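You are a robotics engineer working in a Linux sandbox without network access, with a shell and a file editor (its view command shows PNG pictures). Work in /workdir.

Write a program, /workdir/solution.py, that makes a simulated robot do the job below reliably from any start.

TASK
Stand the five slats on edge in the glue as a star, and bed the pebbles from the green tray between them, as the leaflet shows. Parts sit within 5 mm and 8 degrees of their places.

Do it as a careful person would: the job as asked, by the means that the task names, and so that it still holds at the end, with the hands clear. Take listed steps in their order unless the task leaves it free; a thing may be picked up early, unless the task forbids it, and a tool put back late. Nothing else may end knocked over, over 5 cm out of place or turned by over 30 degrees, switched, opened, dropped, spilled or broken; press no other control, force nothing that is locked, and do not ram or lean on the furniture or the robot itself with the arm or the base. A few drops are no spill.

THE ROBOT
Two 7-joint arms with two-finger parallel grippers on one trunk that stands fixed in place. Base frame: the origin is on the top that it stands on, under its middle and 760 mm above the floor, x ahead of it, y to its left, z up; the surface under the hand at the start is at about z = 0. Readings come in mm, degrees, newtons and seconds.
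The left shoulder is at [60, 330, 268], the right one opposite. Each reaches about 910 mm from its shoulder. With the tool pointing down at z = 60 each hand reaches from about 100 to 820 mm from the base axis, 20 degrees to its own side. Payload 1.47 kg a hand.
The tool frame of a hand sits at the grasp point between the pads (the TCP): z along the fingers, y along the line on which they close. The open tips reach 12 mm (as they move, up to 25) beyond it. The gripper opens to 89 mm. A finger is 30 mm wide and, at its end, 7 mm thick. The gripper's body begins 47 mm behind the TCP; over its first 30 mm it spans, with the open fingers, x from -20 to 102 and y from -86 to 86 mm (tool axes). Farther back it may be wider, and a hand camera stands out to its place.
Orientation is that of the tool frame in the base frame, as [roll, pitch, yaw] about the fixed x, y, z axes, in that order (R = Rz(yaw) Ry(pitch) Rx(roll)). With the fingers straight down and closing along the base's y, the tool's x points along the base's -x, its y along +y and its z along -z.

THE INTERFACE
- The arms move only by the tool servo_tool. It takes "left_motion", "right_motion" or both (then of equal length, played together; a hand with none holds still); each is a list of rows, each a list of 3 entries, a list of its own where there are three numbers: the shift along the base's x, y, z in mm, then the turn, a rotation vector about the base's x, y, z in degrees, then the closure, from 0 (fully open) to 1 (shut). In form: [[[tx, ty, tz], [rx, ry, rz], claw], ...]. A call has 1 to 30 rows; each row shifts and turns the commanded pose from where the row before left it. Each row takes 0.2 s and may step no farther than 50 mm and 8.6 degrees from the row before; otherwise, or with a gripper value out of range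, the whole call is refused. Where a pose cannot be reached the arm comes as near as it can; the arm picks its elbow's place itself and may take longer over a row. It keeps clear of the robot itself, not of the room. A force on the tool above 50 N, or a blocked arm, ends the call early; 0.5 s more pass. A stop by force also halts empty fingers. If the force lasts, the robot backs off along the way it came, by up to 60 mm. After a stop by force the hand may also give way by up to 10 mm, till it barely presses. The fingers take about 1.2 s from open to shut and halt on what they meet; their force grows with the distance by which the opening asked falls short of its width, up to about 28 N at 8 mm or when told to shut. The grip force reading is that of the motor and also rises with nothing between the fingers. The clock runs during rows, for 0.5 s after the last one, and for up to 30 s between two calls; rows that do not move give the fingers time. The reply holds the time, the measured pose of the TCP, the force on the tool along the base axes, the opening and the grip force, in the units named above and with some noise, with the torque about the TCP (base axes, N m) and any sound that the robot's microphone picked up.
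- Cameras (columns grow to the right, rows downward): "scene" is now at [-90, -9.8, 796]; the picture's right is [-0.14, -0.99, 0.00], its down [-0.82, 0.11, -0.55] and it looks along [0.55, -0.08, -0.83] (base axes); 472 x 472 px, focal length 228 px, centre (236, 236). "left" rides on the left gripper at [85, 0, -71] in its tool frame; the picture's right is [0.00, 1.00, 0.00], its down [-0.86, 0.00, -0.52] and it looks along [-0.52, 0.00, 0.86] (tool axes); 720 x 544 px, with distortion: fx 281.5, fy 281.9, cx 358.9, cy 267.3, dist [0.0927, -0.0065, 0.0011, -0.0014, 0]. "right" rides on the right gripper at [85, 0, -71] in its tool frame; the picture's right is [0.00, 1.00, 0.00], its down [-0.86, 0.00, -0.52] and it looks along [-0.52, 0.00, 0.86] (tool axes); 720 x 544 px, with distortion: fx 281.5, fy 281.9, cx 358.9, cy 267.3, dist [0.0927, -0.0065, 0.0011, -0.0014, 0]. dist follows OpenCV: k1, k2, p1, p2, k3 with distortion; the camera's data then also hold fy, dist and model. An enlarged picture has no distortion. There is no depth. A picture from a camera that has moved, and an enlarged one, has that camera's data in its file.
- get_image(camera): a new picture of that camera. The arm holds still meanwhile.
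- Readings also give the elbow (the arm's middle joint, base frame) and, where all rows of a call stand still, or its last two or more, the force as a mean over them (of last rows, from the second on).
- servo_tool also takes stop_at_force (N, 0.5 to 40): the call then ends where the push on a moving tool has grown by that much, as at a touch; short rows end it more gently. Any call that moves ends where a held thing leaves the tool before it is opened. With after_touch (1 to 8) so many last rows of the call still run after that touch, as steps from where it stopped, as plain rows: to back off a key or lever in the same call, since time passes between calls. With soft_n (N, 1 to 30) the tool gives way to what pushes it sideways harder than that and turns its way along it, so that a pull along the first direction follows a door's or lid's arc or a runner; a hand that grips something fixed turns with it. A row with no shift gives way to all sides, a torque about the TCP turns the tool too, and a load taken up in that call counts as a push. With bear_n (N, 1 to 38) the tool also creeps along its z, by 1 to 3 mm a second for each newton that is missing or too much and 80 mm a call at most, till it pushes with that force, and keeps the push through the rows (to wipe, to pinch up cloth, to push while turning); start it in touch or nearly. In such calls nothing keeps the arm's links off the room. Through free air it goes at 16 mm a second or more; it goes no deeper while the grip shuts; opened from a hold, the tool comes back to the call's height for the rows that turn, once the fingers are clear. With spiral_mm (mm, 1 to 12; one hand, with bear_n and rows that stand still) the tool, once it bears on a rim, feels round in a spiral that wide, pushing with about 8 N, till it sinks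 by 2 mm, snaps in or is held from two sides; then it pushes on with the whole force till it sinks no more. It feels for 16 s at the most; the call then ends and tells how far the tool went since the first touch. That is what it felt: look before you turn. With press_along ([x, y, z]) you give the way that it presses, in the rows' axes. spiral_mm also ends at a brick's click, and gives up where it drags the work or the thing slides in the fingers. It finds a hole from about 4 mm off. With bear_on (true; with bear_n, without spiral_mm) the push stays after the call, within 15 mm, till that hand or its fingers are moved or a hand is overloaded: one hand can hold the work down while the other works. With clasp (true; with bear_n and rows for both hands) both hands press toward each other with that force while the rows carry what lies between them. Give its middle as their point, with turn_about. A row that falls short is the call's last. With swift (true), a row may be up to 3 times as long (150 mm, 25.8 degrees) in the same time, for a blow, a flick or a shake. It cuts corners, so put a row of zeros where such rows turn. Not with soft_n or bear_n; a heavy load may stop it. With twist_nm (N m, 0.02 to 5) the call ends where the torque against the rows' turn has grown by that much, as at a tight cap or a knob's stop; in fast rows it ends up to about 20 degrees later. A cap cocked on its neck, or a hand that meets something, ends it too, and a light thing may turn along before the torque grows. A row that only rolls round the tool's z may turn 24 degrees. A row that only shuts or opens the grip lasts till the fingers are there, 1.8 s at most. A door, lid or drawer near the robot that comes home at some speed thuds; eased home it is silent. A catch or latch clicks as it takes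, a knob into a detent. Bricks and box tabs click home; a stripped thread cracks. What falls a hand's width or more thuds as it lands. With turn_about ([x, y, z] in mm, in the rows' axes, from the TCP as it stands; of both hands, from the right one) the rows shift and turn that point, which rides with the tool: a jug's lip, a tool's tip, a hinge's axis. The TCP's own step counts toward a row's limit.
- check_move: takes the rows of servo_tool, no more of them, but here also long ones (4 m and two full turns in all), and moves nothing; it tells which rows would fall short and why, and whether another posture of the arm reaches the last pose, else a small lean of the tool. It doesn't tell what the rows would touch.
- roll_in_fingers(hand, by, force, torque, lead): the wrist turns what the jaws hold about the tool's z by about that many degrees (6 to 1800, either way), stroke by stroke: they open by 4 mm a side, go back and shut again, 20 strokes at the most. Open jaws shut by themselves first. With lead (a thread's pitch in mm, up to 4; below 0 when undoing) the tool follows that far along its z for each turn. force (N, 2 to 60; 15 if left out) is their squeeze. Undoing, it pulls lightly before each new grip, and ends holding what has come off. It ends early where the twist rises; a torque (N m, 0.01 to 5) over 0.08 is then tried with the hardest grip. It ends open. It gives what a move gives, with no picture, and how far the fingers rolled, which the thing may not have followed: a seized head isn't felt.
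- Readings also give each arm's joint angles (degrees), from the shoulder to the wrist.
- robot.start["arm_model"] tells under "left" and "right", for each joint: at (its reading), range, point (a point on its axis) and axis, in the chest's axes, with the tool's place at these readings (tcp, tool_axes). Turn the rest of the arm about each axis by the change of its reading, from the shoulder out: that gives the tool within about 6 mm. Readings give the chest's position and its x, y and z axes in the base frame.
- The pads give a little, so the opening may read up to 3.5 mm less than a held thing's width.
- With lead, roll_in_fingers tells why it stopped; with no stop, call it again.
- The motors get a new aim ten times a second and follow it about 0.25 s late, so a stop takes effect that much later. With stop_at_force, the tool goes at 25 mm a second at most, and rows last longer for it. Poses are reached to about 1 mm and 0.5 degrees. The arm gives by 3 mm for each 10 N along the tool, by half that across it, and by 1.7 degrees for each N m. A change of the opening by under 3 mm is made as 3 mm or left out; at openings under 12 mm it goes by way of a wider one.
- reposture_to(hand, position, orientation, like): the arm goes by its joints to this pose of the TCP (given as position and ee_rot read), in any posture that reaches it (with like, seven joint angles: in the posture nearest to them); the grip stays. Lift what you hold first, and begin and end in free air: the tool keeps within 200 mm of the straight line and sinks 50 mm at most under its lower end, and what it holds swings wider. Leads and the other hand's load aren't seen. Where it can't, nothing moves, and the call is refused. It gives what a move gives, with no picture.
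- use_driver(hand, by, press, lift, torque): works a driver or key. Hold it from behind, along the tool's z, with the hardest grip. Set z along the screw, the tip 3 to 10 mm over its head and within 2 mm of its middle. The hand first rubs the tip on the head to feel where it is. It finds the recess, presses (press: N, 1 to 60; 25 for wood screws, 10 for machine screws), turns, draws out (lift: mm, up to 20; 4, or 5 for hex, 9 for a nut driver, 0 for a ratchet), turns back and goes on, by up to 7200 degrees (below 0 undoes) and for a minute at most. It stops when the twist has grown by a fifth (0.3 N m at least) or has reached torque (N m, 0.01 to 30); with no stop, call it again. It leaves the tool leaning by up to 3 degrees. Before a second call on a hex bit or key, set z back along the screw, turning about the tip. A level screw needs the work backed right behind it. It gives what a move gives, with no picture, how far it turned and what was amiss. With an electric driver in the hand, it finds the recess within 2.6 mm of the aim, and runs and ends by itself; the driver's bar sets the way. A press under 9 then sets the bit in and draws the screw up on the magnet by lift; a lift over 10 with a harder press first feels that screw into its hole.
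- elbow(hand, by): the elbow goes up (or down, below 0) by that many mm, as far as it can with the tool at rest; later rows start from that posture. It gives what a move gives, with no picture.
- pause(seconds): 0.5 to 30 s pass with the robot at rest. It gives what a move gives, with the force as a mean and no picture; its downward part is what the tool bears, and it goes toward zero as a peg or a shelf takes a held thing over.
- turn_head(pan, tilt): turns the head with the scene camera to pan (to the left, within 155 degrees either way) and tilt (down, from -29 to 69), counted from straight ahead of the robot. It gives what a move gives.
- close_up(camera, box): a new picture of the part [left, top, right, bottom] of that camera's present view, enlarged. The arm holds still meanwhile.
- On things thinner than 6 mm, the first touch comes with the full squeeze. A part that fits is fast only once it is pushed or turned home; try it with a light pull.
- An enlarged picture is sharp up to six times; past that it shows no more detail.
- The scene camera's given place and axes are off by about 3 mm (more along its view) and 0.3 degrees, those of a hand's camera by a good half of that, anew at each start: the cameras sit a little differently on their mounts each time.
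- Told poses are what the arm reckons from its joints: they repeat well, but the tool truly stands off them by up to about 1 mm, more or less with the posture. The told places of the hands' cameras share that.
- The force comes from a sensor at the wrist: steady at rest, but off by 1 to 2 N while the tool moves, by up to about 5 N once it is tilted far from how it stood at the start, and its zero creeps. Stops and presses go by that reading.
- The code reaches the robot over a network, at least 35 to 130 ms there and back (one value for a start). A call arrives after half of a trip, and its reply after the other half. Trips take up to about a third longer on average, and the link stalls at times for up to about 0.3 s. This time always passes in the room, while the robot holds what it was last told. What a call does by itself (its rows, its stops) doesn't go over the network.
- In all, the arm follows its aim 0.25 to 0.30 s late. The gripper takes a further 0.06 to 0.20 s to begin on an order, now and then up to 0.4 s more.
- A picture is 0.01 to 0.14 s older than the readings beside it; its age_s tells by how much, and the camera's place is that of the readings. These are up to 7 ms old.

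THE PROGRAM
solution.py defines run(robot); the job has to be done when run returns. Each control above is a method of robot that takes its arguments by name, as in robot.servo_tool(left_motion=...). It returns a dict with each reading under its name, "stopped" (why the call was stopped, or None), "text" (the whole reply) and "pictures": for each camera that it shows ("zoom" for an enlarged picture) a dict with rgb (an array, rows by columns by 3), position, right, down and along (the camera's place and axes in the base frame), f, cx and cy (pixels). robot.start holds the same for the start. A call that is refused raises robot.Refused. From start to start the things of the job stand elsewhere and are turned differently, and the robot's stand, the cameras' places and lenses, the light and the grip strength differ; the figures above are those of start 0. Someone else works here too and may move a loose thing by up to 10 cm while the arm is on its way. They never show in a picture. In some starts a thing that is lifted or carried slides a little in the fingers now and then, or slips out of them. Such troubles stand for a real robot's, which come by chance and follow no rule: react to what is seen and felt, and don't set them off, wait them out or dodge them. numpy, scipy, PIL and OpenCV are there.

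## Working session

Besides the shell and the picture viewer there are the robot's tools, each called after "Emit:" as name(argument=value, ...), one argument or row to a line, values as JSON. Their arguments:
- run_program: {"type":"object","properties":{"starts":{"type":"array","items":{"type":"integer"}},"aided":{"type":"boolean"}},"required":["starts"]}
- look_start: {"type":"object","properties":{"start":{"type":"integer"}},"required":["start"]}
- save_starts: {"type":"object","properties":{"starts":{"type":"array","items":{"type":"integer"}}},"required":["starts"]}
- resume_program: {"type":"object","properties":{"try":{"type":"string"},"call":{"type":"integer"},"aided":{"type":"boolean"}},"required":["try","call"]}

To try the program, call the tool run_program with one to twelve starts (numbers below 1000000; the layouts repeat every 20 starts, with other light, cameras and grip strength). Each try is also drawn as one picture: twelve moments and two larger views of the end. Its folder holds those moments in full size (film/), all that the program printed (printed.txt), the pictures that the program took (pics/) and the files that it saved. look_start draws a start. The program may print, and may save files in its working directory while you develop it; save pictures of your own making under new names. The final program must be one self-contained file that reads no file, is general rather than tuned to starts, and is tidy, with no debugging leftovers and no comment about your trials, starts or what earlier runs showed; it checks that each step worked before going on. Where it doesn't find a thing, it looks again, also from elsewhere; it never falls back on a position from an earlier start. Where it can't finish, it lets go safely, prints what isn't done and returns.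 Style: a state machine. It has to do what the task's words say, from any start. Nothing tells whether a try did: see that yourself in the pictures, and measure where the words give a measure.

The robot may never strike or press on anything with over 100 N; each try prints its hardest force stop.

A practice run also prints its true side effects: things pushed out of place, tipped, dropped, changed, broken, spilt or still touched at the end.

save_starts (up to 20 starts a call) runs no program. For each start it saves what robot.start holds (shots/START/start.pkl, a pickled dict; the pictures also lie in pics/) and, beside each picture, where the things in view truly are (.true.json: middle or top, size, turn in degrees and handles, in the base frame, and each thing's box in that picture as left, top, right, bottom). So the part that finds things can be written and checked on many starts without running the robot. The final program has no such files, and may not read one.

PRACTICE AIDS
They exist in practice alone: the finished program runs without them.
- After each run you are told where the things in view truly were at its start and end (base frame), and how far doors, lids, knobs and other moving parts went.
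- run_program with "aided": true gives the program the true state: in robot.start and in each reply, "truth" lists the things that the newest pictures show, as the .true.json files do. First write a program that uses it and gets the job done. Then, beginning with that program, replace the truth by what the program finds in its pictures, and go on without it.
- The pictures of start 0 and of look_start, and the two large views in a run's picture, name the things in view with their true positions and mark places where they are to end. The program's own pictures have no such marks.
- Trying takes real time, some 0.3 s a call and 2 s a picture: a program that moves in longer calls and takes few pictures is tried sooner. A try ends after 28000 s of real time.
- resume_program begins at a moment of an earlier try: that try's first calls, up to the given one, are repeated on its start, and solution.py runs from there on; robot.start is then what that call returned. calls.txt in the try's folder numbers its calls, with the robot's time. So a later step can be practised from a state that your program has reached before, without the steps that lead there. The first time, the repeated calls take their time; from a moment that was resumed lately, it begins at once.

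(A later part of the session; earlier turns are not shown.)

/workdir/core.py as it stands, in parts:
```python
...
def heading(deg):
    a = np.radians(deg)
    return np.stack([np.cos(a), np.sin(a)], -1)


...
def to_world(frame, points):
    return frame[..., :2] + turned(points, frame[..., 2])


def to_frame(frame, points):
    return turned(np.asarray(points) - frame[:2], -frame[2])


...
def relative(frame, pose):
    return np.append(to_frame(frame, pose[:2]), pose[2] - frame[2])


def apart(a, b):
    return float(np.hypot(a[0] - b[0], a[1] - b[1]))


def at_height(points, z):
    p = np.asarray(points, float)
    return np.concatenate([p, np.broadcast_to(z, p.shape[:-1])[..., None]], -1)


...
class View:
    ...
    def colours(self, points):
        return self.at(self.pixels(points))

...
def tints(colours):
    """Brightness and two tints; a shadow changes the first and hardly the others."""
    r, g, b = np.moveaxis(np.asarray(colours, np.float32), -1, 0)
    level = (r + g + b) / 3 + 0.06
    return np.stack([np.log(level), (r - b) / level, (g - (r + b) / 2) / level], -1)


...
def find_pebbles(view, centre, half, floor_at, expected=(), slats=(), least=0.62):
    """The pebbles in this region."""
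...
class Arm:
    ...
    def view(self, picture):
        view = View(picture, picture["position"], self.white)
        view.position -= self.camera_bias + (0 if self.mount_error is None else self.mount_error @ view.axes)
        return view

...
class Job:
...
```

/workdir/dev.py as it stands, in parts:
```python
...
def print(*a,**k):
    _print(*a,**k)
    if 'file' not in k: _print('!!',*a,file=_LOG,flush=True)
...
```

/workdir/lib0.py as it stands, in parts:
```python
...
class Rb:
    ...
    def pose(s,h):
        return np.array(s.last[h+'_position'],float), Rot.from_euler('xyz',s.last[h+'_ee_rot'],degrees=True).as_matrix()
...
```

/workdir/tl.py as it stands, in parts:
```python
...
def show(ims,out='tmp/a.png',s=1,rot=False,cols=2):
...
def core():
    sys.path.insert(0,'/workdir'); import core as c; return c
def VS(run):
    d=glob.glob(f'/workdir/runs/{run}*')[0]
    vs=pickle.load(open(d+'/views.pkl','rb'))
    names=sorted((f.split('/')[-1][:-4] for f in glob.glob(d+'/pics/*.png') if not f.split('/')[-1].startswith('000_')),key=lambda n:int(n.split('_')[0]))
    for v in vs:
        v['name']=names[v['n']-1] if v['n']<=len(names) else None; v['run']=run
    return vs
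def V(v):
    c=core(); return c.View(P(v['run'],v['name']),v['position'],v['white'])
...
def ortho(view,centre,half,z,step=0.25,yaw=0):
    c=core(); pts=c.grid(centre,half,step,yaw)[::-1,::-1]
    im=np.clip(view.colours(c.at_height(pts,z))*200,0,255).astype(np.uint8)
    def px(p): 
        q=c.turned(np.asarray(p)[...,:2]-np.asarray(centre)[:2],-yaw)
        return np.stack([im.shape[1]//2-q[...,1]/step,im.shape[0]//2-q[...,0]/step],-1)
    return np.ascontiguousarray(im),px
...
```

```bash
cd /workdir && sed -n 920,1400p core.py
```

```text
        while state is not State.END:
            try:
                state = getattr(self, state.name.lower())()
            except (Trouble, self.robot.Refused) as trouble:
                print(f"{state.name}: {trouble}")
                self.troubles += 1
                state = (State.END if state is State.FINISH else
                         State.FINISH if self.troubles > MOST_TROUBLES else State.RECOVER)

    # ---- looking

    @property
    def other_arm(self):
        return self.arms["right" if self.arm.side == "left" else "left"]

    def use(self, side):
        """Puts this arm to work and the other one out of its way. Tells whether that was a change."""
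        changed = self.arm is not self.arms[side]
        if changed:
            self.arm = self.arms[side]
            self.other_arm.park()
        return changed

    def floor_at(self, view, point):
        """The height that a part at this point rests on."""
        if box_distance(to_frame(self.board, point[:2]), BOARD_EDGES[:2]) < 0:
            return GLUE_Z
        if self.tray is not None and box_distance(to_frame(self.tray, point[:2]), TRAY_HALF) < 0:
            return TRAY_Z
        around = view.colours(at_height(point[:2] + 19 * heading(ANGLES), RACK_Z))
        return RACK_Z if brown(around).mean() > 0.22 else TABLE_Z

    def board_guesses(self):
        """Where the board may be: where it was, then as it shows from high up."""
        if self.board is not None:
            yield self.board
        for lookout in ((360, 0), (330, -130), (330, 130), (400, 0)):
            self.arm.hold_camera(lookout, 430.0)
            board = find_board(self.arm.look(), np.array([360.0, lookout[1]]), (130, 200))
            if board is not None:
                yield board

    def locate_board(self):
        """Measures the board from above and gives that view."""
        for guess in self.board_guesses():
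            if self.arm.mount_error is None:
                self.arm.calibrate(guess)
            self.arm.hold_camera(guess, 310.0)
            view = self.arm.look(guess, (125, 125))
            board = fit_board(view, guess)
            if board is not None:
                for part in self.on_board:
                    part.pose = compose(board, relative(self.board, part.pose))
                self.board = board
                return view
        raise Trouble("the glued board is not to be seen")

    def look_closely(self, part):
        """The part as it shows from straight above, or None."""
        if part.kind == "slat":
            self.arm.hold_camera(part.pose, 250.0, tilt=10.0)
            view = self.arm.look(part.pose, (80, 80))
            seen = find_slats(view, part.pose, (25, 25), self.floor_at, [part] if part.floor == GLUE_Z else [])
            return min(seen, key=lambda slat: apart(slat.pose, part.pose), default=None)
        self.arm.hold_camera(part.pose, 205.0, tilt=8.0)
        view = self.arm.look(part.pose, (22, 22), part.floor + 8)
        seen = fit_pebble(view, part.kind, part.pose, part.floor)
        if not seen.exact:
            seen = trace_pebble(view, part.kind, part.pose, part.floor)
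        return seen if seen.fit > 0.55 and apart(seen.pose, part.pose) < 5 else None

    def look_over(self, centre, half):
        self.arm.hold_camera(centre, 130 + 1.5 * max(half))
        return self.arm.look(centre, np.add(half, 20))

    def tray_guesses(self):
        """Where the green tray may be: where it was, then as it shows from high up."""
        if self.tray is not None:
            yield self.tray
        for lookout in ((400, self.board[1] - 250), (350, self.board[1] - 350), (450, self.board[1] - 150)):
            self.arm.hold_camera(lookout, 430.0)
            tray = find_tray(self.arm.look(), lookout, (220, 300))
            if tray is not None:
                yield tray

    def locate_tray(self):
        """Measures the green tray from above and gives that view and its region."""
        for guess in self.tray_guesses():
            half = np.abs(turned(TRAY_HALF * [(1, 1), (1, -1)], guess[2])).max(0)
            view = self.look_over(guess, half)
            tray = find_tray(view, guess, half + 20)
            if tray is not None:
                self.tray = tray
                return view, tray[:2], half
        raise Trouble("the green tray is not to be seen")

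    def stock_views(self, kind):
        """Views, with their regions, in which to look for a part: the likeliest first."""
        for lead in [lead for lead in self.leads if lead[0] == kind]:
            yield self.look_over(lead[1], (110, 110)), lead[1], (110, 110)
            self.leads = [other for other in self.leads if other is not lead]
        if kind == "slat":
            rack = self.board[:2] + (10, 240), (130, 150)
            yield self.look_over(*rack), *rack
        else:
            yield self.locate_tray()
        for shift in ((90, -120), (-90, -120), (90, 90), (-90, 90), (90, 300), (-90, 300), (90, -330), (-90, -330)):
            if abs(shift[1] - 100 * self.arm.sign) < 300:
                region = self.board[:2] + shift, (115, 125)
                yield self.look_over(*region), *region

    def take_stock(self, view):
        """Settles what lies on the board, and what lies in each place."""
        known = self.on_board
        expected = [part for part in known if part.kind == "slat"] + [
            Part("slat", compose(self.board, place.pose), GLUE_Z)
            for place in self.places if place.kind == "slat" and place.tries and place.part is None]
        slats = find_slats(view, self.board, (100, 100), self.floor_at, expected)
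        pebbles = find_pebbles(view, self.board, (105, 105), self.floor_at,
                               [part for part in known if part.kind != "slat"], slats)
        self.on_board = [slat for slat in slats if slat.floor == GLUE_Z]
        for pebble in pebbles:
            same = [old for old in known if old.exact and old.kind == pebble.kind and apart(old.pose, pebble.pose) < 1.5]
            seen = same[0] if same else self.look_closely(pebble) if pebble.floor == GLUE_Z else None
            if seen is not None:
                self.on_board.append(replace(seen, pose=np.append(pebble.pose[:2], seen.pose[2])) if seen.exact else seen)
        for part in known:
            if all(part.gap(other) > -3 for other in self.on_board):
                seen = self.look_closely(part)
                if seen is not None and seen.floor == GLUE_Z:
                    self.on_board = distinct(self.on_board + [seen])
        for place in self.places:
            place.judge(self.board, self.on_board)

    # ---- planning

    def surroundings(self, *without):
        parts = [part for part in self.on_board + self.off_board if part not in without]
        return Surroundings(parts, self.board, self.tray, self.mishaps)

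    def goals_for(self, part, place, around):
        """Free poses close to a place, with what it costs to be that far off it."""
        pose = compose(self.board, place.pose)
        if place.kind == "slat":
            ease, steps, flips = turned(np.sign(place.pose[:2]) * SLAT_EASE, self.board[2]), (0.6, 1.2), (0, 180)
        else:
            ease, steps, flips = np.zeros(2), (1.1, 2.2, 3.1), (0,)
        outline, goals = replace(part, pose=pose).outline(), []
        for nudge in [np.zeros(2)] + [step * heading(angle) for step in steps for angle in range(0, 360, 30)]:
            shift = ease + nudge
            room = around.room(outline + shift, GLUE_Z + 8).min()
            if room > (0 if place.kind == "slat" else 1) and np.linalg.norm(shift) < 3.15:
                cost = 0.3 * nudge @ nudge + max(0.0, 2.2 - room) ** 2
                goals += [(*(pose[:2] + shift), pose[2] + flip, cost) for flip in flips]
        return goals

    def move_to_place(self, part, grasps, around):
        """The best way straight to an open place, or None."""
        moves = []
        for place in self.open_places if part.exact else ():
            if place.kind == part.kind and place.part in (None, self.part):
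                move = best_move(self.arm, grasps, self.goals_for(part, place, around), GLUE_Z, around)
                moves.append(move and replace(move, place=place))
                if move and (move.cost < 2 or part.kind == "slat"):
                    break
        return cheapest(moves)

    def move_aside(self, part, grasps, around):
        """The best way to a free spot: in the tray for a pebble, in front of the board for a slat."""
        if part.kind == "slat":
            goals = [(*to_world(self.board, (x, 0)), self.board[2] + yaw, -x / 20)
                     for x in (-128, -160, -192) for yaw in (90, -90)]
            goals = [goal for goal in goals if around.distances(np.array([goal[:2]]), 0.0)[0] > 20]
            return best_move(self.arm, grasps, goals, TABLE_Z, around)
        spots = to_world(self.tray, grid((0, 0), TRAY_HALF - (70, 70), 4.0).reshape(-1, 2))
        spot = spots[around.distances(spots, GLUE_Z + 1).argmax()]
        lengthwise = [grasp for grasp in grasps
                      if abs(wrap(grasp.pose[2] - 90, 180)) < 25 and np.linalg.norm(grasp.pose[:2]) < 6]
        if part.traced is not None and lengthwise:
            grasp = min(lengthwise, key=lambda grasp: grasp.cost)
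            return Move(grasp.cost, grasp, np.append(spot, TIP_YAW - grasp.pose[2]), TRAY_Z, tipped=True)
        goals = [(*spot, part.pose[2] + turn, abs(turn) / 200) for turn in range(-135, 181, 45)]
        return best_move(self.arm, grasps, goals, TRAY_Z, around)

    def make_room(self):
        """The neighbour to take away so that the fingers get at the part, or None."""
        def rank(other):
            still_stuck = not usable_grasps(self.arm, self.part, self.surroundings(self.part, other))
            return still_stuck, other.kind == "slat", other.gap(self.part)

        return min((other for other in self.on_board + self.off_board
                    if other is not self.part and other.gap(self.part) < 20
                    and usable_grasps(self.arm, other, self.surroundings(other))), key=rank, default=None)

    # ---- handling

    def tool_over(self, pose):
        return compose(pose, self.move.grasp.pose)

    def tool_height(self, floor):
        return floor + self.move.grasp.lift + TIP_REACH

    def check_hold(self):
        if not self.arm.holds():
            raise Trouble(f"the {self.part.kind} part has left the fingers")
        if self.move.place is not None and abs(self.arm.opening - self.held_width) > 2:
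            raise Trouble(f"the {self.part.kind} part has turned in the fingers")

    def lower(self, tool, z):
        """Lowers the held part till it rests. Tells how far above z that is."""
        for depth, step, force in ((-3, 2.5, 2.5), (3, 0.6, 1.5), (10, 1.0, 1.5)):
            if self.arm.sink(tool, z - depth, step, force):
                break
        return self.arm.pose[2] - z

    def let_go(self):
        self.arm.grip(self.arm.opening + 2 * RELEASE_GAP + 1)
        self.held_width = None
        self.arm.rise(CARRY_Z)

    # ---- states

    def prepare(self):
        """Tunes both hands' cameras on the bare glue."""
        for side in ("right", "left"):
            self.use(side)
            glue = self.locate_board().colours(at_height(grid(self.board, (80, 60), 3.0, self.board[2]), GLUE_Z))
            self.arm.white = self.arm.white * np.median(glue, (0, 1))
        self.prepared = True
        return State.REVIEW

    def review(self):
        """Measures the board and all on it, and settles which places come next."""
        self.take_stock(self.locate_board())
        todo = [place for place in self.places if not place.done and place.tries < MOST_TRIES]
        if not todo and not self.inspected:
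            self.inspected = True
            self.on_board = [replace(part, exact=False) for part in self.on_board]
            return State.REVIEW
        if not todo or self.picks >= MOST_PICKS:
            return State.FINISH
        settled = [place.part for place in self.places if place not in todo]
        self.strays = [part for part in self.on_board if part not in settled]
        self.open_places = [place for place in todo if place.step == todo[0].step]
        return State.FIND

    def find(self):
        """Chooses the part: one that lies amiss on the board, else one from the stock."""
        self.part = min(self.strays, key=lambda part: part.kind == "slat", default=None)
        kind = (self.part or self.open_places[0]).kind
        if self.use("left" if kind == "slat" else "right"):
            self.locate_board()
        if self.part is not None:
            return State.PLAN
        for view, centre, half in self.stock_views(kind):
            found = (find_slats(view, centre, half, self.floor_at) if kind == "slat" else
                     find_pebbles(view, centre, half, self.floor_at, slats=self.on_board))
            found = [part for part in found if part.floor != GLUE_Z]
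            self.off_board = found + [part for part in self.off_board if box_distance(part.pose[:2] - centre, half) > 0]
            choices = [part for part in found if part.kind == kind]
            for part in sorted(choices, key=lambda part: (part.fit < 0.7, apart(part.pose, self.board))):
                seen = self.look_closely(part)
                if seen is not None and seen.floor != GLUE_Z:
                    self.off_board = [other for other in self.off_board if other.gap(seen) > -3 and other is not part]
                    self.off_board.append(seen)
                    self.part = seen
                    return State.PLAN
        self.open_places[0].tries += 4
        raise Trouble(f"no {kind} part is to be found")

    def plan(self):
        """Settles the grasp and the goal. A part that cannot go straight to a place is set aside first."""
        part, around = self.part, self.surroundings(self.part)
        grasps = usable_grasps(self.arm, part, around)
        neighbour = self.make_room() if not grasps or self.misses % 4 == 3 else None
        if neighbour is not None:
            part, around = neighbour, self.surroundings(neighbour)
            self.part, self.open_places, grasps = part, [], usable_grasps(self.arm, part, around)
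        elif not grasps:
            self.open_places[0].tries += 2
            raise Trouble(f"the fingers have no room at the {part.kind} part")
        if part.kind == "slat" and not part.upright:
            grasp = min(grasps, key=lambda grasp: grasp.cost)
            self.move = Move(grasp.cost, grasp, part.pose, part.floor)
            return State.PICK
        self.move = self.move_to_place(part, grasps, around)
        if self.move is None or self.move.cost > 4 and part.kind != "slat":
            aside = self.move_aside(part, grasps, around)
            if aside and self.move:
                moved = replace(part, pose=aside.goal, floor=aside.floor)
                onward = self.move_to_place(moved, usable_grasps(self.arm, moved, around), around)
                aside = onward and replace(aside, cost=aside.cost + onward.cost + 1.5)
            self.move = cheapest([self.move, aside])
        if self.move is None:
            raise Trouble(f"there is no room to set the {part.kind} part down")
        return State.PICK

    def pick(self):
        arm, part, grasp = self.arm, self.part, self.move.grasp
        tool = self.tool_over(part.pose)
        arm.travel(*tool[:2], CARRY_Z, tool[2], opening=grasp.width + 2 * grasp.gap)
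        if part.kind == "slat":
            seen = fit_slat(arm.look(part.pose, (66, 24), part.floor + part.height, part.pose[2]), part, 4.0)
        else:
            fit = fit_pebble if part.traced is None else trace_pebble
            seen = fit(arm.look(part.pose, (22, 22), part.floor + 8), part.kind, part.pose, part.floor)
        least, reach = (0.5, 4.5) if part.kind == "slat" else (0.1, 2.8)
        if seen.fit > least and apart(seen.pose, part.pose) < reach:
            part.pose = seen.pose if part.kind == "slat" else part.pose
        elif self.doubted is None or apart(self.doubted, part.pose) > 2.5:
            self.doubted = part.pose
            raise Trouble(f"the {part.kind} part does not show where it was")
        tool, z = self.tool_over(part.pose), self.tool_height(part.floor)
        arm.travel(*tool[:2], CARRY_Z, tool[2])
        self.mishaps.append(tool)
        self.misses += 1
        if arm.sink(tool, z + 14, 4.0, 2.5) or arm.sink(tool, z, 3.0, 2.5):
            if arm.pose[2] > z + 4:
                raise Trouble(f"a finger met something beside the {part.kind} part")
            arm.rise(arm.pose[2] + 1)
        arm.grip(0.0)
        if not arm.holds() or abs(arm.opening + 1 - grasp.width) > (4 if part.exact else 14):
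            raise Trouble(f"the fingers closed to {arm.opening} mm on a width of {grasp.width:.1f} mm")
        self.mishaps.pop()
        self.picks += 1
        self.misses, self.balked, self.held_width = 0, False, arm.opening
        self.on_board = [other for other in self.on_board if other is not part]
        self.off_board = [other for other in self.off_board if other is not part]
        arm.rise(CARRY_Z)
        self.check_hold()
        return State.STAND_UP if part.kind == "slat" and not part.upright else State.CARRY

    def stand_up(self):
        """Passes a slat that was taken flat to the other hand, which takes it by its faces."""
        giver, taker, grasp = self.arm, self.other_arm, self.move.grasp
        middle = np.array(HANDOVER)
        offsets = abs(grasp.pose[0]), abs(grasp.pose[0]) - 64
        depths = TIP_REACH + grasp.lift - SLAT_THICKNESS / 2, TIP_REACH + 10 - SLAT_HEIGHT / 2 + 45
        turns = (180.0, 0.0, 45.0 * giver.sign), (0.0, 0.0, 45.0 * giver.sign)
        for arm, offset, depth, turn, opening in zip((giver, taker), offsets, depths, turns, (None, 34.0)):
            position = middle + (offset, 0, 0) - depth * orientation(*turn)[:, 2]
            arm.travel(*position, *turn, opening=opening, step=25.0)
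            arm.travel(*position, *turn)
            self.check_hold()
        if taker.reach(45.0, 3.0, stop_at_force=3.0):
            taker.grip(0.0, soft_n=3.0)
        if not taker.holds() or taker.opening > SLAT_THICKNESS + 3:
            taker.grip(34.0)
            taker.reach(-45.0, 6.0)
            raise Trouble("the second hand took no hold of the slat")
        giver.grip(SLAT_HEIGHT + 14)
        self.arm, self.held_width = taker, taker.opening
        self.part = replace(self.part, upright=True)
        self.move.grasp = Grasp(np.array([offsets[1], 0.0, 0.0]), SLAT_THICKNESS, 10.0, 6.0, 0.0)
        giver.reach(-45.0, 6.0)
        giver.park()
        taker.unwind()
        return State.RECOVER

    def carry(self):
        """Takes the part over its goal, and makes sure that the board is still there."""
        tool = self.tool_over(self.move.goal)
        self.arm.travel(*tool[:2], CARRY_Z, tool[2], step=25.0)
        self.check_hold()
        if self.move.place is not None:
            goal = relative(self.board, self.move.goal)
            board = register(self.arm.look(), self.board, [part for part in self.on_board if part.kind == "slat"])
            if board is None:
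                self.locate_board()
                self.move.goal = compose(self.board, goal)
            else:
                self.move.goal[:2] += 0.7 * (to_world(board, goal[:2]) - self.move.goal[:2])
        tool = self.tool_over(self.move.goal)
        self.arm.travel(*tool[:2], CARRY_Z, tool[2], step=25.0)
        return State.TIP_OVER if self.move.tipped else State.SET_DOWN

    def set_down(self):
        part, move = self.part, self.move
        tool = self.tool_over(move.goal)
        above = self.lower(tool, self.tool_height(move.floor))
        self.check_hold()
        if move.place is not None:
            move.place.tries += 1
            if above > 6:
                self.mishaps.append(tool)
                raise Trouble(f"the {part.kind} part came to rest {above:.0f} mm above the glue")
        if move.floor == GLUE_Z:
            self.on_board.append(Part(part.kind, move.goal, GLUE_Z))
        else:
            self.off_board.append(replace(part, pose=move.goal, floor=move.floor))
            if above > 8 and not self.balked:
                self.balked = True
                raise Trouble(f"the {part.kind} part came to rest on something as it was set aside")
            if move.floor != TRAY_Z:
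                self.leads.append((part.kind, move.goal[:2]))
        self.let_go()
        return State.REVIEW

    def tip_over(self):
        """Lets a pebble that was taken on its side go with the hand leaning, so that it comes to lie flat."""
        arm = self.arm
        end = np.append(self.move.goal[:2], TRAY_Z + 21) - (TIP_REACH - 7) * orientation(TIP_YAW, TIP_TILT)[:, 2]
        arm.travel(*end[:2], CARRY_Z, TIP_YAW, TIP_TILT)
        self.check_hold()
        arm.follow(arm.line(arm.pose, np.r_[end, arm.pose[3:]], 3.0), stop_at_force=3.0)
        self.let_go()
        arm.travel(*end[:2], CARRY_Z, TIP_YAW)
        return State.REVIEW

    def recover(self):
        """Gets the hand clear, and has what it holds set aside."""
        if not self.prepared:
            return State.PREPARE
        if self.held_width is not None and not self.arm.holds():
            self.held_width = None
            self.leads.append((self.part.kind, self.arm.pose[:2].copy()))
        if self.held_width is None and self.arm.pose[2] < CARRY_Z - 15:
            self.arm.grip(max(self.arm.asked, self.arm.opening + 4))
        self.arm.rise(CARRY_Z)
        for arm in self.arms.values():
            if arm.stuck:
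                arm.unwind()
        self.other_arm.park()
        if self.held_width is None:
            return State.REVIEW
        aside = self.move_aside(self.part, [self.move.grasp], self.surroundings(self.part))
        self.move = aside or Move(0.0, self.move.grasp, self.part.pose, self.part.floor)
        return State.CARRY

    def finish(self):
        missing = [place for place in self.places if not place.done]
        for place in missing:
            print(f"Not done: the {place.kind} part at {place.pose[:2].round().tolist()} on the board.")
        if not missing:
            print("The star is complete.")
        if self.held_width is not None and self.recover() is State.CARRY:
            self.carry()
            self.lower(self.tool_over(self.move.goal), self.tool_height(self.move.floor))
            self.let_go()
        for arm in self.arms.values():
            arm.park()
        return State.END


def run(robot):
    Job(robot).run()
```

```bash
cd /workdir && cat t_gap.py tl.py; cat mk.py; wc -l dev.py; ls runs | tail -20
```

```text
from tl import *
c=core()
ims=[]
for run,pt,kind in (('023_start24',(416,-154),'tan'),('023_start45',(424,-158),'red')):
    vs=VS(run)
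    n=0
    for v in vs:
        if v['state']=='find' and v['position'][2]>280 and v['position'][2]<330 and abs(v['position'][0]-pt[0])<100 and abs(v['position'][1]-pt[1])<110 and any('oval' in t['name'] and c.apart(t['centre'],pt)<3 for t in v['truth'] or []):
            vv=V(v); p=c.fit_pebble(vv,kind,np.array(pt,float),0.0); q=c.trace_pebble(vv,kind,np.array(pt,float),0.0)
            j=c.Job.__new__(c.Job); j.board=v['ctx']['board']; j.tray=v['ctx']['tray']
            f=c.find_pebbles(vv,np.array(pt,float),(30,30),j.floor_at)
            print(run,v['name'],v['position'].round(),'fit %.2f %.2f'%(p.fit,q.fit),'alone',c.lies_alone(vv,p),'floor',j.floor_at(vv,np.array(pt,float)),[(x.kind,x.pose.round()) for x in f])
            ims.append(ortho(vv,pt,(50,50),8,0.3)[0]); n+=1
            if n==3: break
show(ims,cols=6)
import pickle,cv2,numpy as np,sys,json,glob
def L(run,name): return pickle.load(open(glob.glob(f'/workdir/runs/{run}*')[0]+f'/{name}.pkl','rb'))
def show(ims,out='tmp/a.png',s=1,rot=False,cols=2):
    o=[]
    for im in ims:
        if rot: im=cv2.rotate(im,cv2.ROTATE_180)
        if im.ndim==2: im=np.dstack([im]*3)
        o.append(cv2.resize(im,None,fx=s,fy=s,interpolation=cv2.INTER_CUBIC if s>=1 else cv2.INTER_AREA))
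    H=max(i.shape[0] for i in o);W=max(i.shape[1] for i in o)
    cols=min(cols,len(o)); rows=-(-len(o)//cols)
    M=np.zeros((H*rows,W*cols,3),np.uint8)
    for k,i in enumerate(o): M[k//cols*H:k//cols*H+i.shape[0],k%cols*W:k%cols*W+i.shape[1]]=i
    cv2.imwrite('/workdir/'+out,M[:,:,::-1])
def P(run,name):
    d=glob.glob(f'/workdir/runs/{run}*')[0]+'/pics/'+name
    p=json.load(open(d+'.json')); p={k:(np.array(v,float) if isinstance(v,list) else v) for k,v in p.items()}
    p['rgb']=cv2.imread(d+'.png')[:,:,::-1].copy(); return p
ST=[0,1,6,8,11,13,19,25]
def D(s,name,run='009'): return pickle.load(open(f'/workdir/runs/{run}_start{s}/{name}.pkl','rb'))
import importlib.util as _iu
def core():
    sys.path.insert(0,'/workdir'); import core as c; return c
def VS(run):
    d=glob.glob(f'/workdir/runs/{run}*')[0]
    vs=pickle.load(open(d+'/views.pkl','rb'))
    names=sorted((f.split('/')[-1][:-4] for f in glob.glob(d+'/pics/*.png') if not f.split('/')[-1].startswith('000_')),key=lambda n:int(n.split('_')[0]))
    for v in vs:
        v['name']=names[v['n']-1] if v['n']<=len(names) else None; v['run']=run
    return vs
def V(v):
    c=core(); return c.View(P(v['run'],v['name']),v['position'],v['white'])
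def PT(d):
    c=core(); return None if d is None else c.Part(d['kind'],d['pose'].copy(),d['floor'],d['upright'],d['exact'],traced=d.get('traced'))
def ortho(view,centre,half,z,step=0.25,yaw=0):
    c=core(); pts=c.grid(centre,half,step,yaw)[::-1,::-1]
    im=np.clip(view.colours(c.at_height(pts,z))*200,0,255).astype(np.uint8)
    def px(p): 
        q=c.turned(np.asarray(p)[...,:2]-np.asarray(centre)[:2],-yaw)
        return np.stack([im.shape[1]//2-q[...,1]/step,im.shape[0]//2-q[...,0]/step],-1)
    return np.ascontiguousarray(im),px
def outline(part):
    c=core()
    if part.kind=='slat': return c.to_world(part.pose,np.array([(1,1),(1,-1),(-1,-1),(-1,1)])*part.half)
    return c.to_world(part.pose,c.heading(c.ANGLES)*part.radii[:,None])
def draw(im,px,pts,col=(0,255,0)):
    cv2.polylines(im,[np.rint(px(pts)*16).astype(np.int32)],True,col,1,cv2.LINE_AA,4)
import sys,re,glob,pickle
# usage: python mk.py [resume=RUN:side] [drops={..}] [stop=N]
a=dict(x.split('=',1) for x in sys.argv[1:]); R=None
if 'resume' in a:
    run,side=a['resume'].split(':'); d=glob.glob(f'/workdir/runs/{run}*')[0]; log=open(d+'/log.txt').read()
    vs=pickle.load(open(d+'/views.pkl','rb'))
    R=dict(side=side,board=[float(x) for x in vs[-1]['ctx']['board']],arms={})
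    for s in('left','right'):
        w=[v['white'] for v in vs if v['side']==s and v['state']!='prepare']
        R['arms'][s]=(eval(re.search(r'mount %s (\[.*?\])'%s,log).group(1)),[float(x) for x in (w[-1] if w else [v['white'] for v in vs if v['side']==s][-1])])
open('/workdir/solution.py','w').write(open('/workdir/core.py').read()+f"\nRESUME={R!r}\nDROPS={a.get('drops','{}')}\nSTOP_AT={a.get('stop',0)}\n"+open('/workdir/dev.py').read())
136 dev.py
020_start14
020_start15
020_start16
020_start17
020_start18
020_start20
020_start21
021_start0
022_start24
022_start29
022_start31
022_start33
022_start36
022_start39
023_start24
023_start29
023_start36
023_start42
023_start45
023_start47
```

```bash
cd /workdir && cat dev.py; cat sv.sh sm.sh
```

```text
# ======================= development logging
import time as _time, pickle as _pickle
_T={'t':None,'n':0}
def _things(r):
    t=r.get('truth',[]); return t['things'] if isinstance(t,dict) else t
def _f(a,n=1): return np.round(np.asarray(a,float),n).tolist()
def _near(p,kind=None):
    T=[t for t in (_T['t'] or []) if 'yaw' in t and 'centre' in t] ; T=[t for t in T if kind is None or ('slat' in t['name'])==(kind=='slat')]
    if not T: return ''
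    t=min(T,key=lambda t:apart(t['centre'],p))
    yaw=t['yaw']+(90 if kind=='slat' else 0)
    return f"[truth d {_f(np.array(t['centre'][:2])-p[:2])} z {t['centre'][2]} dyaw {wrap(yaw-p[2],180 if kind=='slat' else 360):.0f} tilt {t.get('tilt')}]"
class _Spy:
    def __init__(s,r): s.r=r; s.start=r.start; s.Refused=r.Refused; s.k=0
    def __getattr__(s,name):
        f=getattr(s.r,name)
        def g(**kw):
            if s.k>1500: raise SystemExit('too many calls')
            r=f(**kw); s.k+=1; _T['k']=s.k
            if r.get('pictures'): _T['n']+=1
            if 'truth' in r:
                new=_things(r)
                if new: _T['t']=new
            if 'time' in r: _T['time']=r['time']
            st=r.get('stopped')
            if st and 'as much as was asked' not in st: _log('   STOP',st)
            for l in r.get('text','').split('\n'):
                if 'sound' in l or 'hear' in l or 'short' in l: _log('   TEXT',l[:200])
            if r.get('pictures'): _T['last']=r
            return r
        return g
_LOG=open('log.txt','w')
def _log(*a): print(*a,file=_LOG,flush=True)
_print=print
def print(*a,**k):
    _print(*a,**k)
    if 'file' not in k: _print('!!',*a,file=_LOG,flush=True)
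_VS=[]
def _ctx():
    j=_T.get('job')
    if j is None: return None
    pk=lambda p: None if p is None else dict(kind=p.kind,pose=p.pose.copy(),floor=p.floor,upright=p.upright,exact=p.exact,traced=p.traced)
    return dict(board=j.board,tray=j.tray,part=pk(j.part),grasp=None if j.move is None else dict(vars(j.move.grasp)),goal=j.move and j.move.goal,on_board=[pk(p) for p in j.on_board],holding=j.held_width)
_view=Arm.view
def _v(s,pic):
    v=_view(s,pic); _VS.append(dict(n=_T['n'],call=_T.get('k'),state=_T.get('state'),side=s.side,position=v.position.copy(),white=np.array(s.white),pose=s.pose.copy(),rotation=s.rotation.copy(),opening=s.opening,truth=_T['t'],given=np.array(pic['position']),ctx=_ctx())); return v
Arm.view=_v
def _wrapstate(name):
    f=getattr(Job,name)
    def g(s):
        _T['state']=name; t0=_time.process_time(); r=None
        try:
            r=f(s); return r
        finally:
            h=f"{_T.get('k')} t{_T.get('time',0):.0f} p{_T['n']} {name} ({_time.process_time()-t0:.1f})"; a=s.arm
            if name=='review':
                _log(h,'board',_f(s.board,2),'white',_f(a.white,0),'n',len(s.on_board))
                for p in s.strays if r is State.FIND else []: _log('       STRAY',p.kind,_f(relative(s.board,p.pose)),bool(p.upright),bool(p.exact),'%.2f'%p.fit,_near(p.pose,p.kind))
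                for p in s.places:
                    if p.part is not None and (s.move and p is s.move.place or r is State.FINISH or not p.done):
                        d=relative(s.board,p.part.pose)-p.pose; d[2]=wrap(d[2],180 if p.kind=='slat' else 360)
                        _log('      ',p.kind,_f(p.pose),'err',_f(d),'%.1f'%np.hypot(*d[:2]),'up',p.part.upright,'ex',p.part.exact,_near(p.part.pose,p.kind))
            elif name=='find' and r: _log(h,s.part.kind,_f(s.part.pose),s.part.floor,s.part.upright,'of',len(s.off_board),_near(s.part.pose,s.part.kind))
            elif name=='plan' and r:
                m=s.move; g_=m.grasp; tool=compose(m.goal,g_.pose)
                _log(h,s.part.kind,'grasp',_f(g_.pose),'w %.1f'%g_.width,g_.lift,g_.gap,'cost %.1f'%m.cost,'to',_f(m.place.pose) if m.place else 'TIP' if m.tipped else 'ASIDE','shift',_f(relative(s.board,m.goal)[:2]-m.place.pose[:2]) if m.place else _f(m.goal),'room %.1f'%s.surroundings(s.part).finger_room(tool,g_.width+2.6,m.floor+g_.lift))
            elif name in('pick','carry','set_down','recover','stand_up','tip_over'): _log(h,_f(a.pose),'op',a.opening,'j',_f(a.reading[a.side+'_joint angles'],0),'el',_f(a.reading[a.side+'_elbow'],0),_f(s.part.pose) if name=='pick' else '')
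            else: _log(h)
    setattr(Job,name,g)
for _s in State:
    if _s is not State.END: _wrapstate(_s.name.lower())
_sink=Arm.sink
def _sk(s,tool,z,step,force):
    r=_sink(s,tool,z,step,force); _log('      sink to %.1f'%z,r,'z %.1f'%s.pose[2],'off',_f([*(s.pose[:2]-tool[:2]),wrap(s.pose[3]-tool[2])]),'F',s.reading[s.side+'_force'],'op',s.opening); return r
Arm.sink=_sk
_reg=register
def register(view,board,slats):
    r=_reg(view,board,slats); _log('      register',None if r is None else _f(r-board,2)); return r
_fp=fit_pebble
def fit_pebble(view,kind,centre,floor):
    r=_fp(view,kind,centre,floor)
    if view.position[2]<230: _log('      pebble',kind,None if r is None else (_f(r.pose),bool(r.upright),bool(r.exact),round(float(r.fit),2)),_near(centre if r is None else r.pose,kind))
    return r
_tp=trace_pebble
def trace_pebble(view,kind,centre,floor):
    r=_tp(view,kind,centre,floor)
    if view.position[2]<230: _log('      traced',kind,_f(r.pose),'fit %.2f'%r.fit,'r %.1f %.1f'%(r.radii.min(),r.radii.max()),_near(r.pose,kind))
    return r
_cal=Arm.calibrate
def _c(s,b): _cal(s,b); _log('      mount',s.side,_f(s.mount_error,2),'bias',_f(s.camera_bias))
Arm.calibrate=_c
_carry=Job.carry
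def _ca(s):
    k=_T['carries']=_T.get('carries',0)+1
    if k in DROPS: _T['drop']=DROPS[k]
    return _carry(s)
Job.carry=_ca
_play=Arm.play
def _pl(s,steps,opening=None,**kw):
    f=_T.pop('drop',None)
    if f is None: return _play(s,steps,opening,**kw)
    k=int(f*(len(steps)-1)); steps=list(steps)+[np.zeros((2,3))]*max(0,min(30-len(steps),k+6-len(steps)))
    rows=[[list(map(float,a)),list(map(float,b)),float(1-(s.opening+8)/FULL_OPENING) if k<=i<k+3 else 1.0] for i,(a,b) in enumerate(steps)]
    _log('   FORCED DROP row',k,'of',len(rows))
    s.take_reading(s.robot.servo_tool(**{s.side+'_motion':rows}))
Arm.play=_pl
def run(robot):
    spy=_Spy(robot)
    if DROPS.get('rand'):
        rng=np.random.default_rng(int(robot.start['pictures']['left']['rgb'].sum())%100000)
        DROPS[int(rng.integers(1,6))]=float(rng.uniform(0.05,1.0))
        for k in rng.choice(np.arange(8,27),DROPS['rand'],replace=False): DROPS[int(k)]=float(rng.uniform(0.05,1.0))
        _log('DROPS',DROPS)
    if RESUME:
        a,b=spy.get_image(camera='left'),spy.get_image(camera='right')
        spy.start=dict(spy.pause(seconds=0.5),pictures={**a['pictures'],**b['pictures']})
    j=_T['job']=Job(spy)
    if RESUME:
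        for side,(m,w) in RESUME['arms'].items(): j.arms[side].mount_error=np.array(m); j.arms[side].white=np.array(w)
        j.board=np.array(RESUME['board']); j.prepared=True
        def prep():
            for arm in j.arms.values():
                if arm.pose[2]<60: arm.grip(arm.opening+4)
                arm.rise(CARRY_Z)
            j.use(RESUME['side']); return State.REVIEW
        j.prepare=prep
    if STOP_AT:
        rv=j.review
        def review():
            r=rv()
            return State.END if r is State.FIND and j.open_places[0].step>=STOP_AT and not j.strays else r
        j.review=review
    try: j.run()
    finally: _pickle.dump(_VS,open('views.pkl','wb'))
grep -v "sink\|register\|mount\|  pebble\|  traced" $1 | sed -E 's/\[truth d/[t/; s/up True ex True//; s/ tilt 0//; s/ el \[[^]]*\]//; s/ white \[[^]]*\]//; s/\.0([],])/\1/g; s/ t[0-9]+ p[0-9]+//; s/ \([0-9.]+\)//; s/out of reach, approached as far as the arm can//' | cut -c1-190
# short summary of a log
grep -v "sink\|carry (\|set_down\|register\|mount\|  pebble\| pick (\|review (" $1 | sed 's/\[truth d/[t/; s/up True ex True//; s/ tilt 0//' | cut -c1-170
```

```bash
cd /workdir && cp core.py tmp/core_023.py && cat > t_gap2.py <<'EOF'
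from tl import *
c=core()
def rough(view,p):
    g=c.tints(view.colours(c.at_height(p.pose[:2]+21*c.heading(c.ANGLES),p.floor)))*c.TINT_WEIGHTS
    d=np.linalg.norm(g-np.roll(g,7,0),axis=-1)
    old=np.percentile(np.linalg.norm(g-np.median(g,0),axis=-1),55)
    return old,np.percentile(d,40),np.median(d),np.percentile(d,60)
rec=[]
def la(view,p):
    rec.append((p,rough(view,p))); return True
c.lies_alone=la
ims=[]
for run in ('023_start24','023_start45','022_start24','022_start31','022_start33','023_start29'):
    vs=VS(run); seen=set()
    for v in vs:
        if v['state']=='find' and v['side']=='right' and 280<v['position'][2]<380:
            key=tuple((v['position']/10).round())
            if key in seen: continue
            seen.add(key)
            vv=V(v); j=c.Job.__new__(c.Job); j.board=v['ctx']['board']; j.tray=v['ctx']['tray']
            rec.clear()
            c.find_pebbles(vv,v['position'][:2],(115,125),j.floor_at)
            for p,r in rec:
                true=any('oval' in t['name'] and c.apart(t['centre'],p.pose)<5 for t in v['truth'] or [])
                print(run,v['name'],p.kind,p.pose.round(),'fit %.2f'%p.fit,np.round(r,3),'TRUE' if true else '')
                ims.append(ortho(vv,p.pose[:2],(35,35),8,0.4)[0])
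show(ims[:48],cols=8)
EOF
timeout 550 python t_gap2.py
```

```text
023_start24 596_zoom red [ 449. -402.    3.] fit 1.00 [0.087 0.041 0.046 0.051] TRUE
023_start24 596_zoom red [ 505. -251.   -7.] fit 1.00 [0.058 0.036 0.04  0.046] TRUE
023_start24 596_zoom tan [ 397. -198.    8.] fit 0.97 [0.041 0.036 0.041 0.049] TRUE
023_start24 596_zoom tan [ 395. -301.   -6.] fit 0.97 [0.029 0.03  0.034 0.039] TRUE
023_start24 596_zoom tan [ 510. -349.  -16.] fit 0.97 [0.062 0.033 0.036 0.04 ] TRUE
023_start24 596_zoom tan [ 510. -402.  -20.] fit 0.95 [0.086 0.04  0.044 0.051] TRUE
023_start24 596_zoom black [ 449. -301.   12.] fit 0.98 [0.066 0.033 0.036 0.041] TRUE
023_start24 596_zoom black [ 509. -200.  -23.] fit 0.96 [0.058 0.036 0.041 0.045] TRUE
023_start24 596_zoom black [ 396. -402.  -15.] fit 0.96 [0.086 0.039 0.045 0.049] TRUE
023_start24 596_zoom black [ 393. -251.  -19.] fit 0.97 [0.13  0.055 0.065 0.071] TRUE
023_start24 596_zoom grey [ 448. -251.    8.] fit 0.82 [0.046 0.036 0.044 0.049] TRUE
023_start24 596_zoom grey [ 395. -350.   65.] fit 0.70 [0.034 0.031 0.034 0.039] 
023_start24 596_zoom grey [ 508. -301.   14.] fit 0.78 [0.062 0.03  0.033 0.039] 
023_start24 596_zoom grey [ 452. -198.    9.] fit 0.84 [0.041 0.031 0.036 0.041] 
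023_start24 757_zoom tan [ 415. -153.   87.] fit 0.98 [0.525 0.032 0.102 0.204] TRUE
023_start24 883_zoom tan [ 416. -154.   79.] fit 0.97 [0.368 0.032 0.085 0.16 ] TRUE
023_start24 895_zoom black [ 218. -444.   31.] fit 0.74 [0.491 0.261 0.333 0.577] 
023_start24 895_zoom black [ 244. -352.   86.] fit 0.68 [0.403 0.191 0.28  0.416] 
023_start24 895_zoom black [ 256. -394.  148.] fit 0.77 [0.465 0.256 0.34  0.483] 
023_start24 895_zoom black [ 193. -444.   -8.] fit 0.72 [0.391 0.272 0.362 0.414] 
023_start24 1262_zoom tan [ 416. -152.   84.] fit 0.97 [0.502 0.038 0.07  0.143] TRUE
023_start45 273_zoom red [ 450. -403.    2.] fit 1.00 [0.084 0.037 0.041 0.048] TRUE
023_start45 273_zoom red [ 505. -253.   -5.] fit 1.00 [0.06  0.033 0.037 0.04 ] TRUE
023_start45 273_zoom tan [ 397. -200.   10.] fit 0.98 [0.039 0.037 0.042 0.046] TRUE
023_start45 273_zoom tan [ 396. -302.   -5.] fit 0.97 [0.023 0.025 0.028 0.032] TRUE
023_start45 273_zoom tan [ 510. -350.  -16.] fit 0.98 [0.066 0.033 0.038 0.041] TRUE
023_start45 273_zoom tan [ 510. -404.  -16.] fit 0.94 [0.084 0.037 0.042 0.048] TRUE
023_start45 273_zoom black [ 464. -316. -118.] fit 0.96 [0.057 0.03  0.034 0.039] TRUE
023_start45 273_zoom black [ 509. -201.  -23.] fit 0.95 [0.059 0.036 0.04  0.046] TRUE
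023_start45 273_zoom black [ 397. -404.  -15.] fit 0.94 [0.087 0.036 0.042 0.047] TRUE
023_start45 273_zoom black [ 393. -253.  -19.] fit 0.97 [0.122 0.049 0.054 0.068] TRUE
023_start45 273_zoom grey [ 449. -252.    7.] fit 0.80 [0.05  0.037 0.043 0.047] TRUE
023_start45 273_zoom grey [ 396. -351. -133.] fit 0.73 [0.035 0.03  0.034 0.038] 
023_start45 273_zoom grey [ 508. -303.   16.] fit 0.78 [0.048 0.028 0.032 0.036] 
023_start45 273_zoom grey [ 452. -200.   15.] fit 0.78 [0.044 0.03  0.034 0.038] 
023_start45 529_zoom red [ 424. -158.   13.] fit 1.00 [0.441 0.029 0.059 0.146] TRUE
023_start45 540_zoom tan [ 195. -419.  -46.] fit 0.80 [0.449 0.223 0.259 0.307] 
023_start45 540_zoom black [ 255. -395.   86.] fit 0.70 [0.534 0.275 0.405 0.533] 
023_start45 540_zoom black [ 219. -443.   28.] fit 0.68 [0.487 0.26  0.336 0.544] 
023_start45 540_zoom black [ 245. -351.   88.] fit 0.71 [0.375 0.2   0.264 0.435] 
023_start45 540_zoom black [ 255. -468.  118.] fit 0.73 [0.318 0.257 0.316 0.378] 
023_start45 540_zoom black [ 246. -459.   57.] fit 0.65 [0.449 0.286 0.321 0.379] 
023_start45 540_zoom grey [ 221. -363.  124.] fit 0.69 [0.298 0.23  0.274 0.339] 
022_start24 342_zoom red [ 449. -402.    2.] fit 1.00 [0.087 0.04  0.046 0.052] TRUE
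022_start24 342_zoom red [ 505. -252.   -5.] fit 1.00 [0.063 0.038 0.045 0.049] TRUE
022_start24 342_zoom tan [ 396. -199.    9.] fit 0.98 [0.041 0.038 0.042 0.051] TRUE
022_start24 342_zoom tan [ 395. -301.   -4.] fit 0.97 [0.029 0.031 0.034 0.038] TRUE
022_start24 342_zoom tan [ 510. -349.  -16.] fit 0.97 [0.063 0.034 0.039 0.044] TRUE
022_start24 342_zoom tan [ 510. -403.  -16.] fit 0.94 [0.083 0.039 0.043 0.048] TRUE
022_start24 342_zoom black [ 449. -302.   13.] fit 0.98 [0.066 0.035 0.041 0.045] TRUE
022_start24 342_zoom black [ 509. -200.  -23.] fit 0.96 [0.059 0.035 0.039 0.045] TRUE
022_start24 342_zoom black [ 396. -403.  -15.] fit 0.96 [0.085 0.042 0.049 0.053] TRUE
022_start24 342_zoom black [ 393. -251.  -20.] fit 0.97 [0.135 0.058 0.068 0.077] TRUE
022_start24 342_zoom grey [ 448. -251.   10.] fit 0.82 [0.052 0.043 0.048 0.056] TRUE
022_start24 342_zoom grey [ 395. -350.   61.] fit 0.74 [0.034 0.033 0.037 0.042] 
022_start24 342_zoom grey [ 508. -302.   14.] fit 0.78 [0.062 0.034 0.038 0.042] 
022_start24 342_zoom grey [ 452. -199.   16.] fit 0.79 [0.04  0.034 0.038 0.042] 
022_start24 759_zoom black [ 388. -129.   24.] fit 0.93 [0.07  0.022 0.026 0.032] TRUE
022_start31 241_zoom red [ 449. -353.    2.] fit 1.00 [0.086 0.049 0.055 0.062] TRUE
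022_start31 241_zoom red [ 504. -202.   -4.] fit 1.00 [0.065 0.037 0.042 0.047] TRUE
022_start31 241_zoom tan [ 396. -150.   11.] fit 0.98 [0.05  0.041 0.046 0.053] TRUE
022_start31 241_zoom tan [ 395. -252.   -6.] fit 0.97 [0.031 0.032 0.037 0.041] TRUE
022_start31 241_zoom tan [ 510. -300.  -16.] fit 0.97 [0.069 0.04  0.043 0.048] TRUE
022_start31 241_zoom tan [ 510. -354.  -16.] fit 0.94 [0.085 0.044 0.05  0.058] TRUE
022_start31 241_zoom black [ 449. -253.   13.] fit 0.97 [0.063 0.032 0.035 0.042] TRUE
022_start31 241_zoom black [ 508. -151.  -23.] fit 0.96 [0.072 0.045 0.048 0.055] TRUE
022_start31 241_zoom black [ 396. -354.  -15.] fit 0.95 [0.084 0.04  0.045 0.054] TRUE
022_start31 241_zoom black [ 392. -203.  -20.] fit 0.97 [0.114 0.055 0.066 0.075] TRUE
022_start31 241_zoom grey [ 395. -301.   -0.] fit 0.73 [0.034 0.037 0.04  0.043] 
022_start31 241_zoom grey [ 448. -202.   10.] fit 0.82 [0.05  0.043 0.048 0.053] TRUE
022_start31 241_zoom grey [ 507. -253.   16.] fit 0.80 [0.065 0.037 0.041 0.046] 
022_start31 241_zoom grey [ 451. -150. -127.] fit 0.84 [0.051 0.038 0.044 0.049] 
022_start33 231_zoom red [ 449. -404.    3.] fit 1.00 [0.104 0.037 0.04  0.043] TRUE
022_start33 231_zoom red [ 504. -253.   -4.] fit 1.00 [0.063 0.032 0.037 0.043] TRUE
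022_start33 231_zoom tan [ 396. -200.   10.] fit 0.98 [0.043 0.033 0.037 0.044] TRUE
022_start33 231_zoom tan [ 395. -303.   -6.] fit 0.96 [0.03  0.028 0.031 0.034] TRUE
022_start33 231_zoom tan [ 510. -351.  -16.] fit 0.96 [0.072 0.034 0.037 0.041] TRUE
022_start33 231_zoom tan [ 510. -405.  -16.] fit 0.91 [0.085 0.039 0.042 0.048] TRUE
022_start33 231_zoom black [ 442. -293.   -1.] fit 0.98 [0.061 0.031 0.035 0.041] TRUE
022_start33 231_zoom black [ 509. -202.  -23.] fit 0.96 [0.068 0.031 0.035 0.04 ] TRUE
022_start33 231_zoom black [ 396. -405.  -13.] fit 0.91 [0.091 0.04  0.046 0.05 ] TRUE
022_start33 231_zoom black [ 393. -253.  -20.] fit 0.97 [0.12  0.059 0.064 0.072] TRUE
022_start33 231_zoom grey [ 395. -352.   -3.] fit 0.77 [0.036 0.03  0.034 0.037] 
022_start33 231_zoom grey [ 508. -303.   15.] fit 0.82 [0.065 0.034 0.038 0.04 ] 
022_start33 231_zoom grey [ 448. -253.   15.] fit 0.82 [0.065 0.035 0.041 0.047] TRUE
022_start33 231_zoom grey [ 452. -201.   15.] fit 0.84 [0.043 0.03  0.034 0.037] 
023_start29 306_zoom red [ 449. -443.    2.] fit 1.00 [0.084 0.053 0.061 0.07 ] TRUE
023_start29 306_zoom red [ 503. -292.   -4.] fit 1.00 [0.066 0.045 0.054 0.06 ] TRUE
023_start29 306_zoom tan [ 509. -390.  -16.] fit 0.97 [0.061 0.042 0.047 0.054] TRUE
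023_start29 306_zoom tan [ 395. -240.    9.] fit 0.97 [0.056 0.052 0.059 0.069] TRUE
023_start29 306_zoom tan [ 394. -342.   -4.] fit 0.96 [0.039 0.044 0.05  0.055] TRUE
023_start29 306_zoom tan [ 510. -443.  -16.] fit 0.94 [0.089 0.053 0.06  0.068] TRUE
023_start29 306_zoom black [ 507. -241.  -23.] fit 0.96 [0.067 0.052 0.057 0.065] TRUE
023_start29 306_zoom black [ 448. -343.   13.] fit 0.97 [0.071 0.045 0.051 0.058] TRUE
023_start29 306_zoom black [ 396. -444.  -13.] fit 0.95 [0.09  0.052 0.059 0.067] TRUE
023_start29 306_zoom black [ 392. -293.  -19.] fit 0.97 [0.155 0.055 0.062 0.069] TRUE
023_start29 306_zoom grey [ 447. -292. -131.] fit 0.81 [0.062 0.047 0.054 0.06 ] TRUE
023_start29 306_zoom grey [ 394. -391.    2.] fit 0.76 [0.039 0.044 0.05  0.057] 
023_start29 306_zoom grey [ 450. -240.   15.] fit 0.83 [0.056 0.046 0.054 0.059] 
023_start29 306_zoom grey [ 489. -339.  -92.] fit 0.84 [0.058 0.049 0.055 0.061] 
```

```bash
cd /workdir && cat > t_sway.py <<'EOF'
from tl import *
c=core()
import os
for d in sorted(glob.glob('runs/01[89]*')+glob.glob('runs/020*')):
    if not os.path.exists(d+'/views.pkl'): continue
    vs=pickle.load(open(d+'/views.pkl','rb'))
    places=[np.array(p) for k,ps in c.LEAFLET if k=='slat' for p in ps]
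    first={};mx={}
    for v in vs:
        x=v.get('ctx')
        if not x or x['board'] is None or v['state'] not in('find',): continue
        for p in x['on_board']:
            if p['kind']!='slat' or not p['exact']: continue
            r=c.relative(x['board'],p['pose'])
            k=int(np.argmin([c.apart(r,q) for q in places])); q=places[k].copy()
            q[:2]+=np.sign(q[:2])*c.SLAT_EASE
            s=np.abs(c.to_frame(q,c.to_world(r,[(55,0),(-55,0)]))[:,1]).max()
            first.setdefault(k,s); mx[k]=max(mx.get(k,0),s)
    print(d,np.round([first[k] for k in sorted(first)],1),np.round([mx[k] for k in sorted(mx)],1))
EOF
python t_sway.py
```

```text
runs/018_start10 [1.1 0.3 0.9 1.  0.9] [3.7 0.6 0.9 1.2 1. ]
runs/018_start3 [0.7 0.2 0.8 0.7 0.4] [1.7 0.4 0.9 1.2 0.7]
runs/018_start6 [0.6 0.5 1.  0.8 0.2] [1.8 0.9 1.3 0.8 0.5]
runs/018_start8 [0.2 0.1 1.2 0.6 0.7] [2.6 0.5 2.5 0.7 0.9]
runs/019_start3 [1.4 0.2 0.9 1.1 0.3] [1.7 0.3 1.  1.1 0.7]
runs/020_start12 [1.1 0.4 0.6 1.2 0.7] [1.7 0.9 0.7 1.2 0.7]
runs/020_start14 [0.3 0.6 0.7 1.5 0.5] [0.4 0.8 0.9 1.8 0.6]
runs/020_start15 [0.4 0.2 0.8 0.7 0.8] [0.9 0.4 0.9 0.8 0.9]
runs/020_start16 [0.5 0.5 0.1 1.1 0.6] [1.3 0.8 0.3 1.3 1. ]
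runs/020_start17 [0.3 0.4 0.2 0.5 0.4] [0.9 0.6 0.5 0.9 0.5]
runs/020_start18 [1.2 0.9 0.4 0.4 0.8] [1.3 0.9 0.6 0.7 1.2]
runs/020_start20 [0.4 0.4 1.  1.1 0.7] [2.6 0.7 1.3 1.4 1. ]
runs/020_start21 [0.1 0.8 0.3 0.6 0.8] [0.8 1.1 0.3 0.7 0.8]
```

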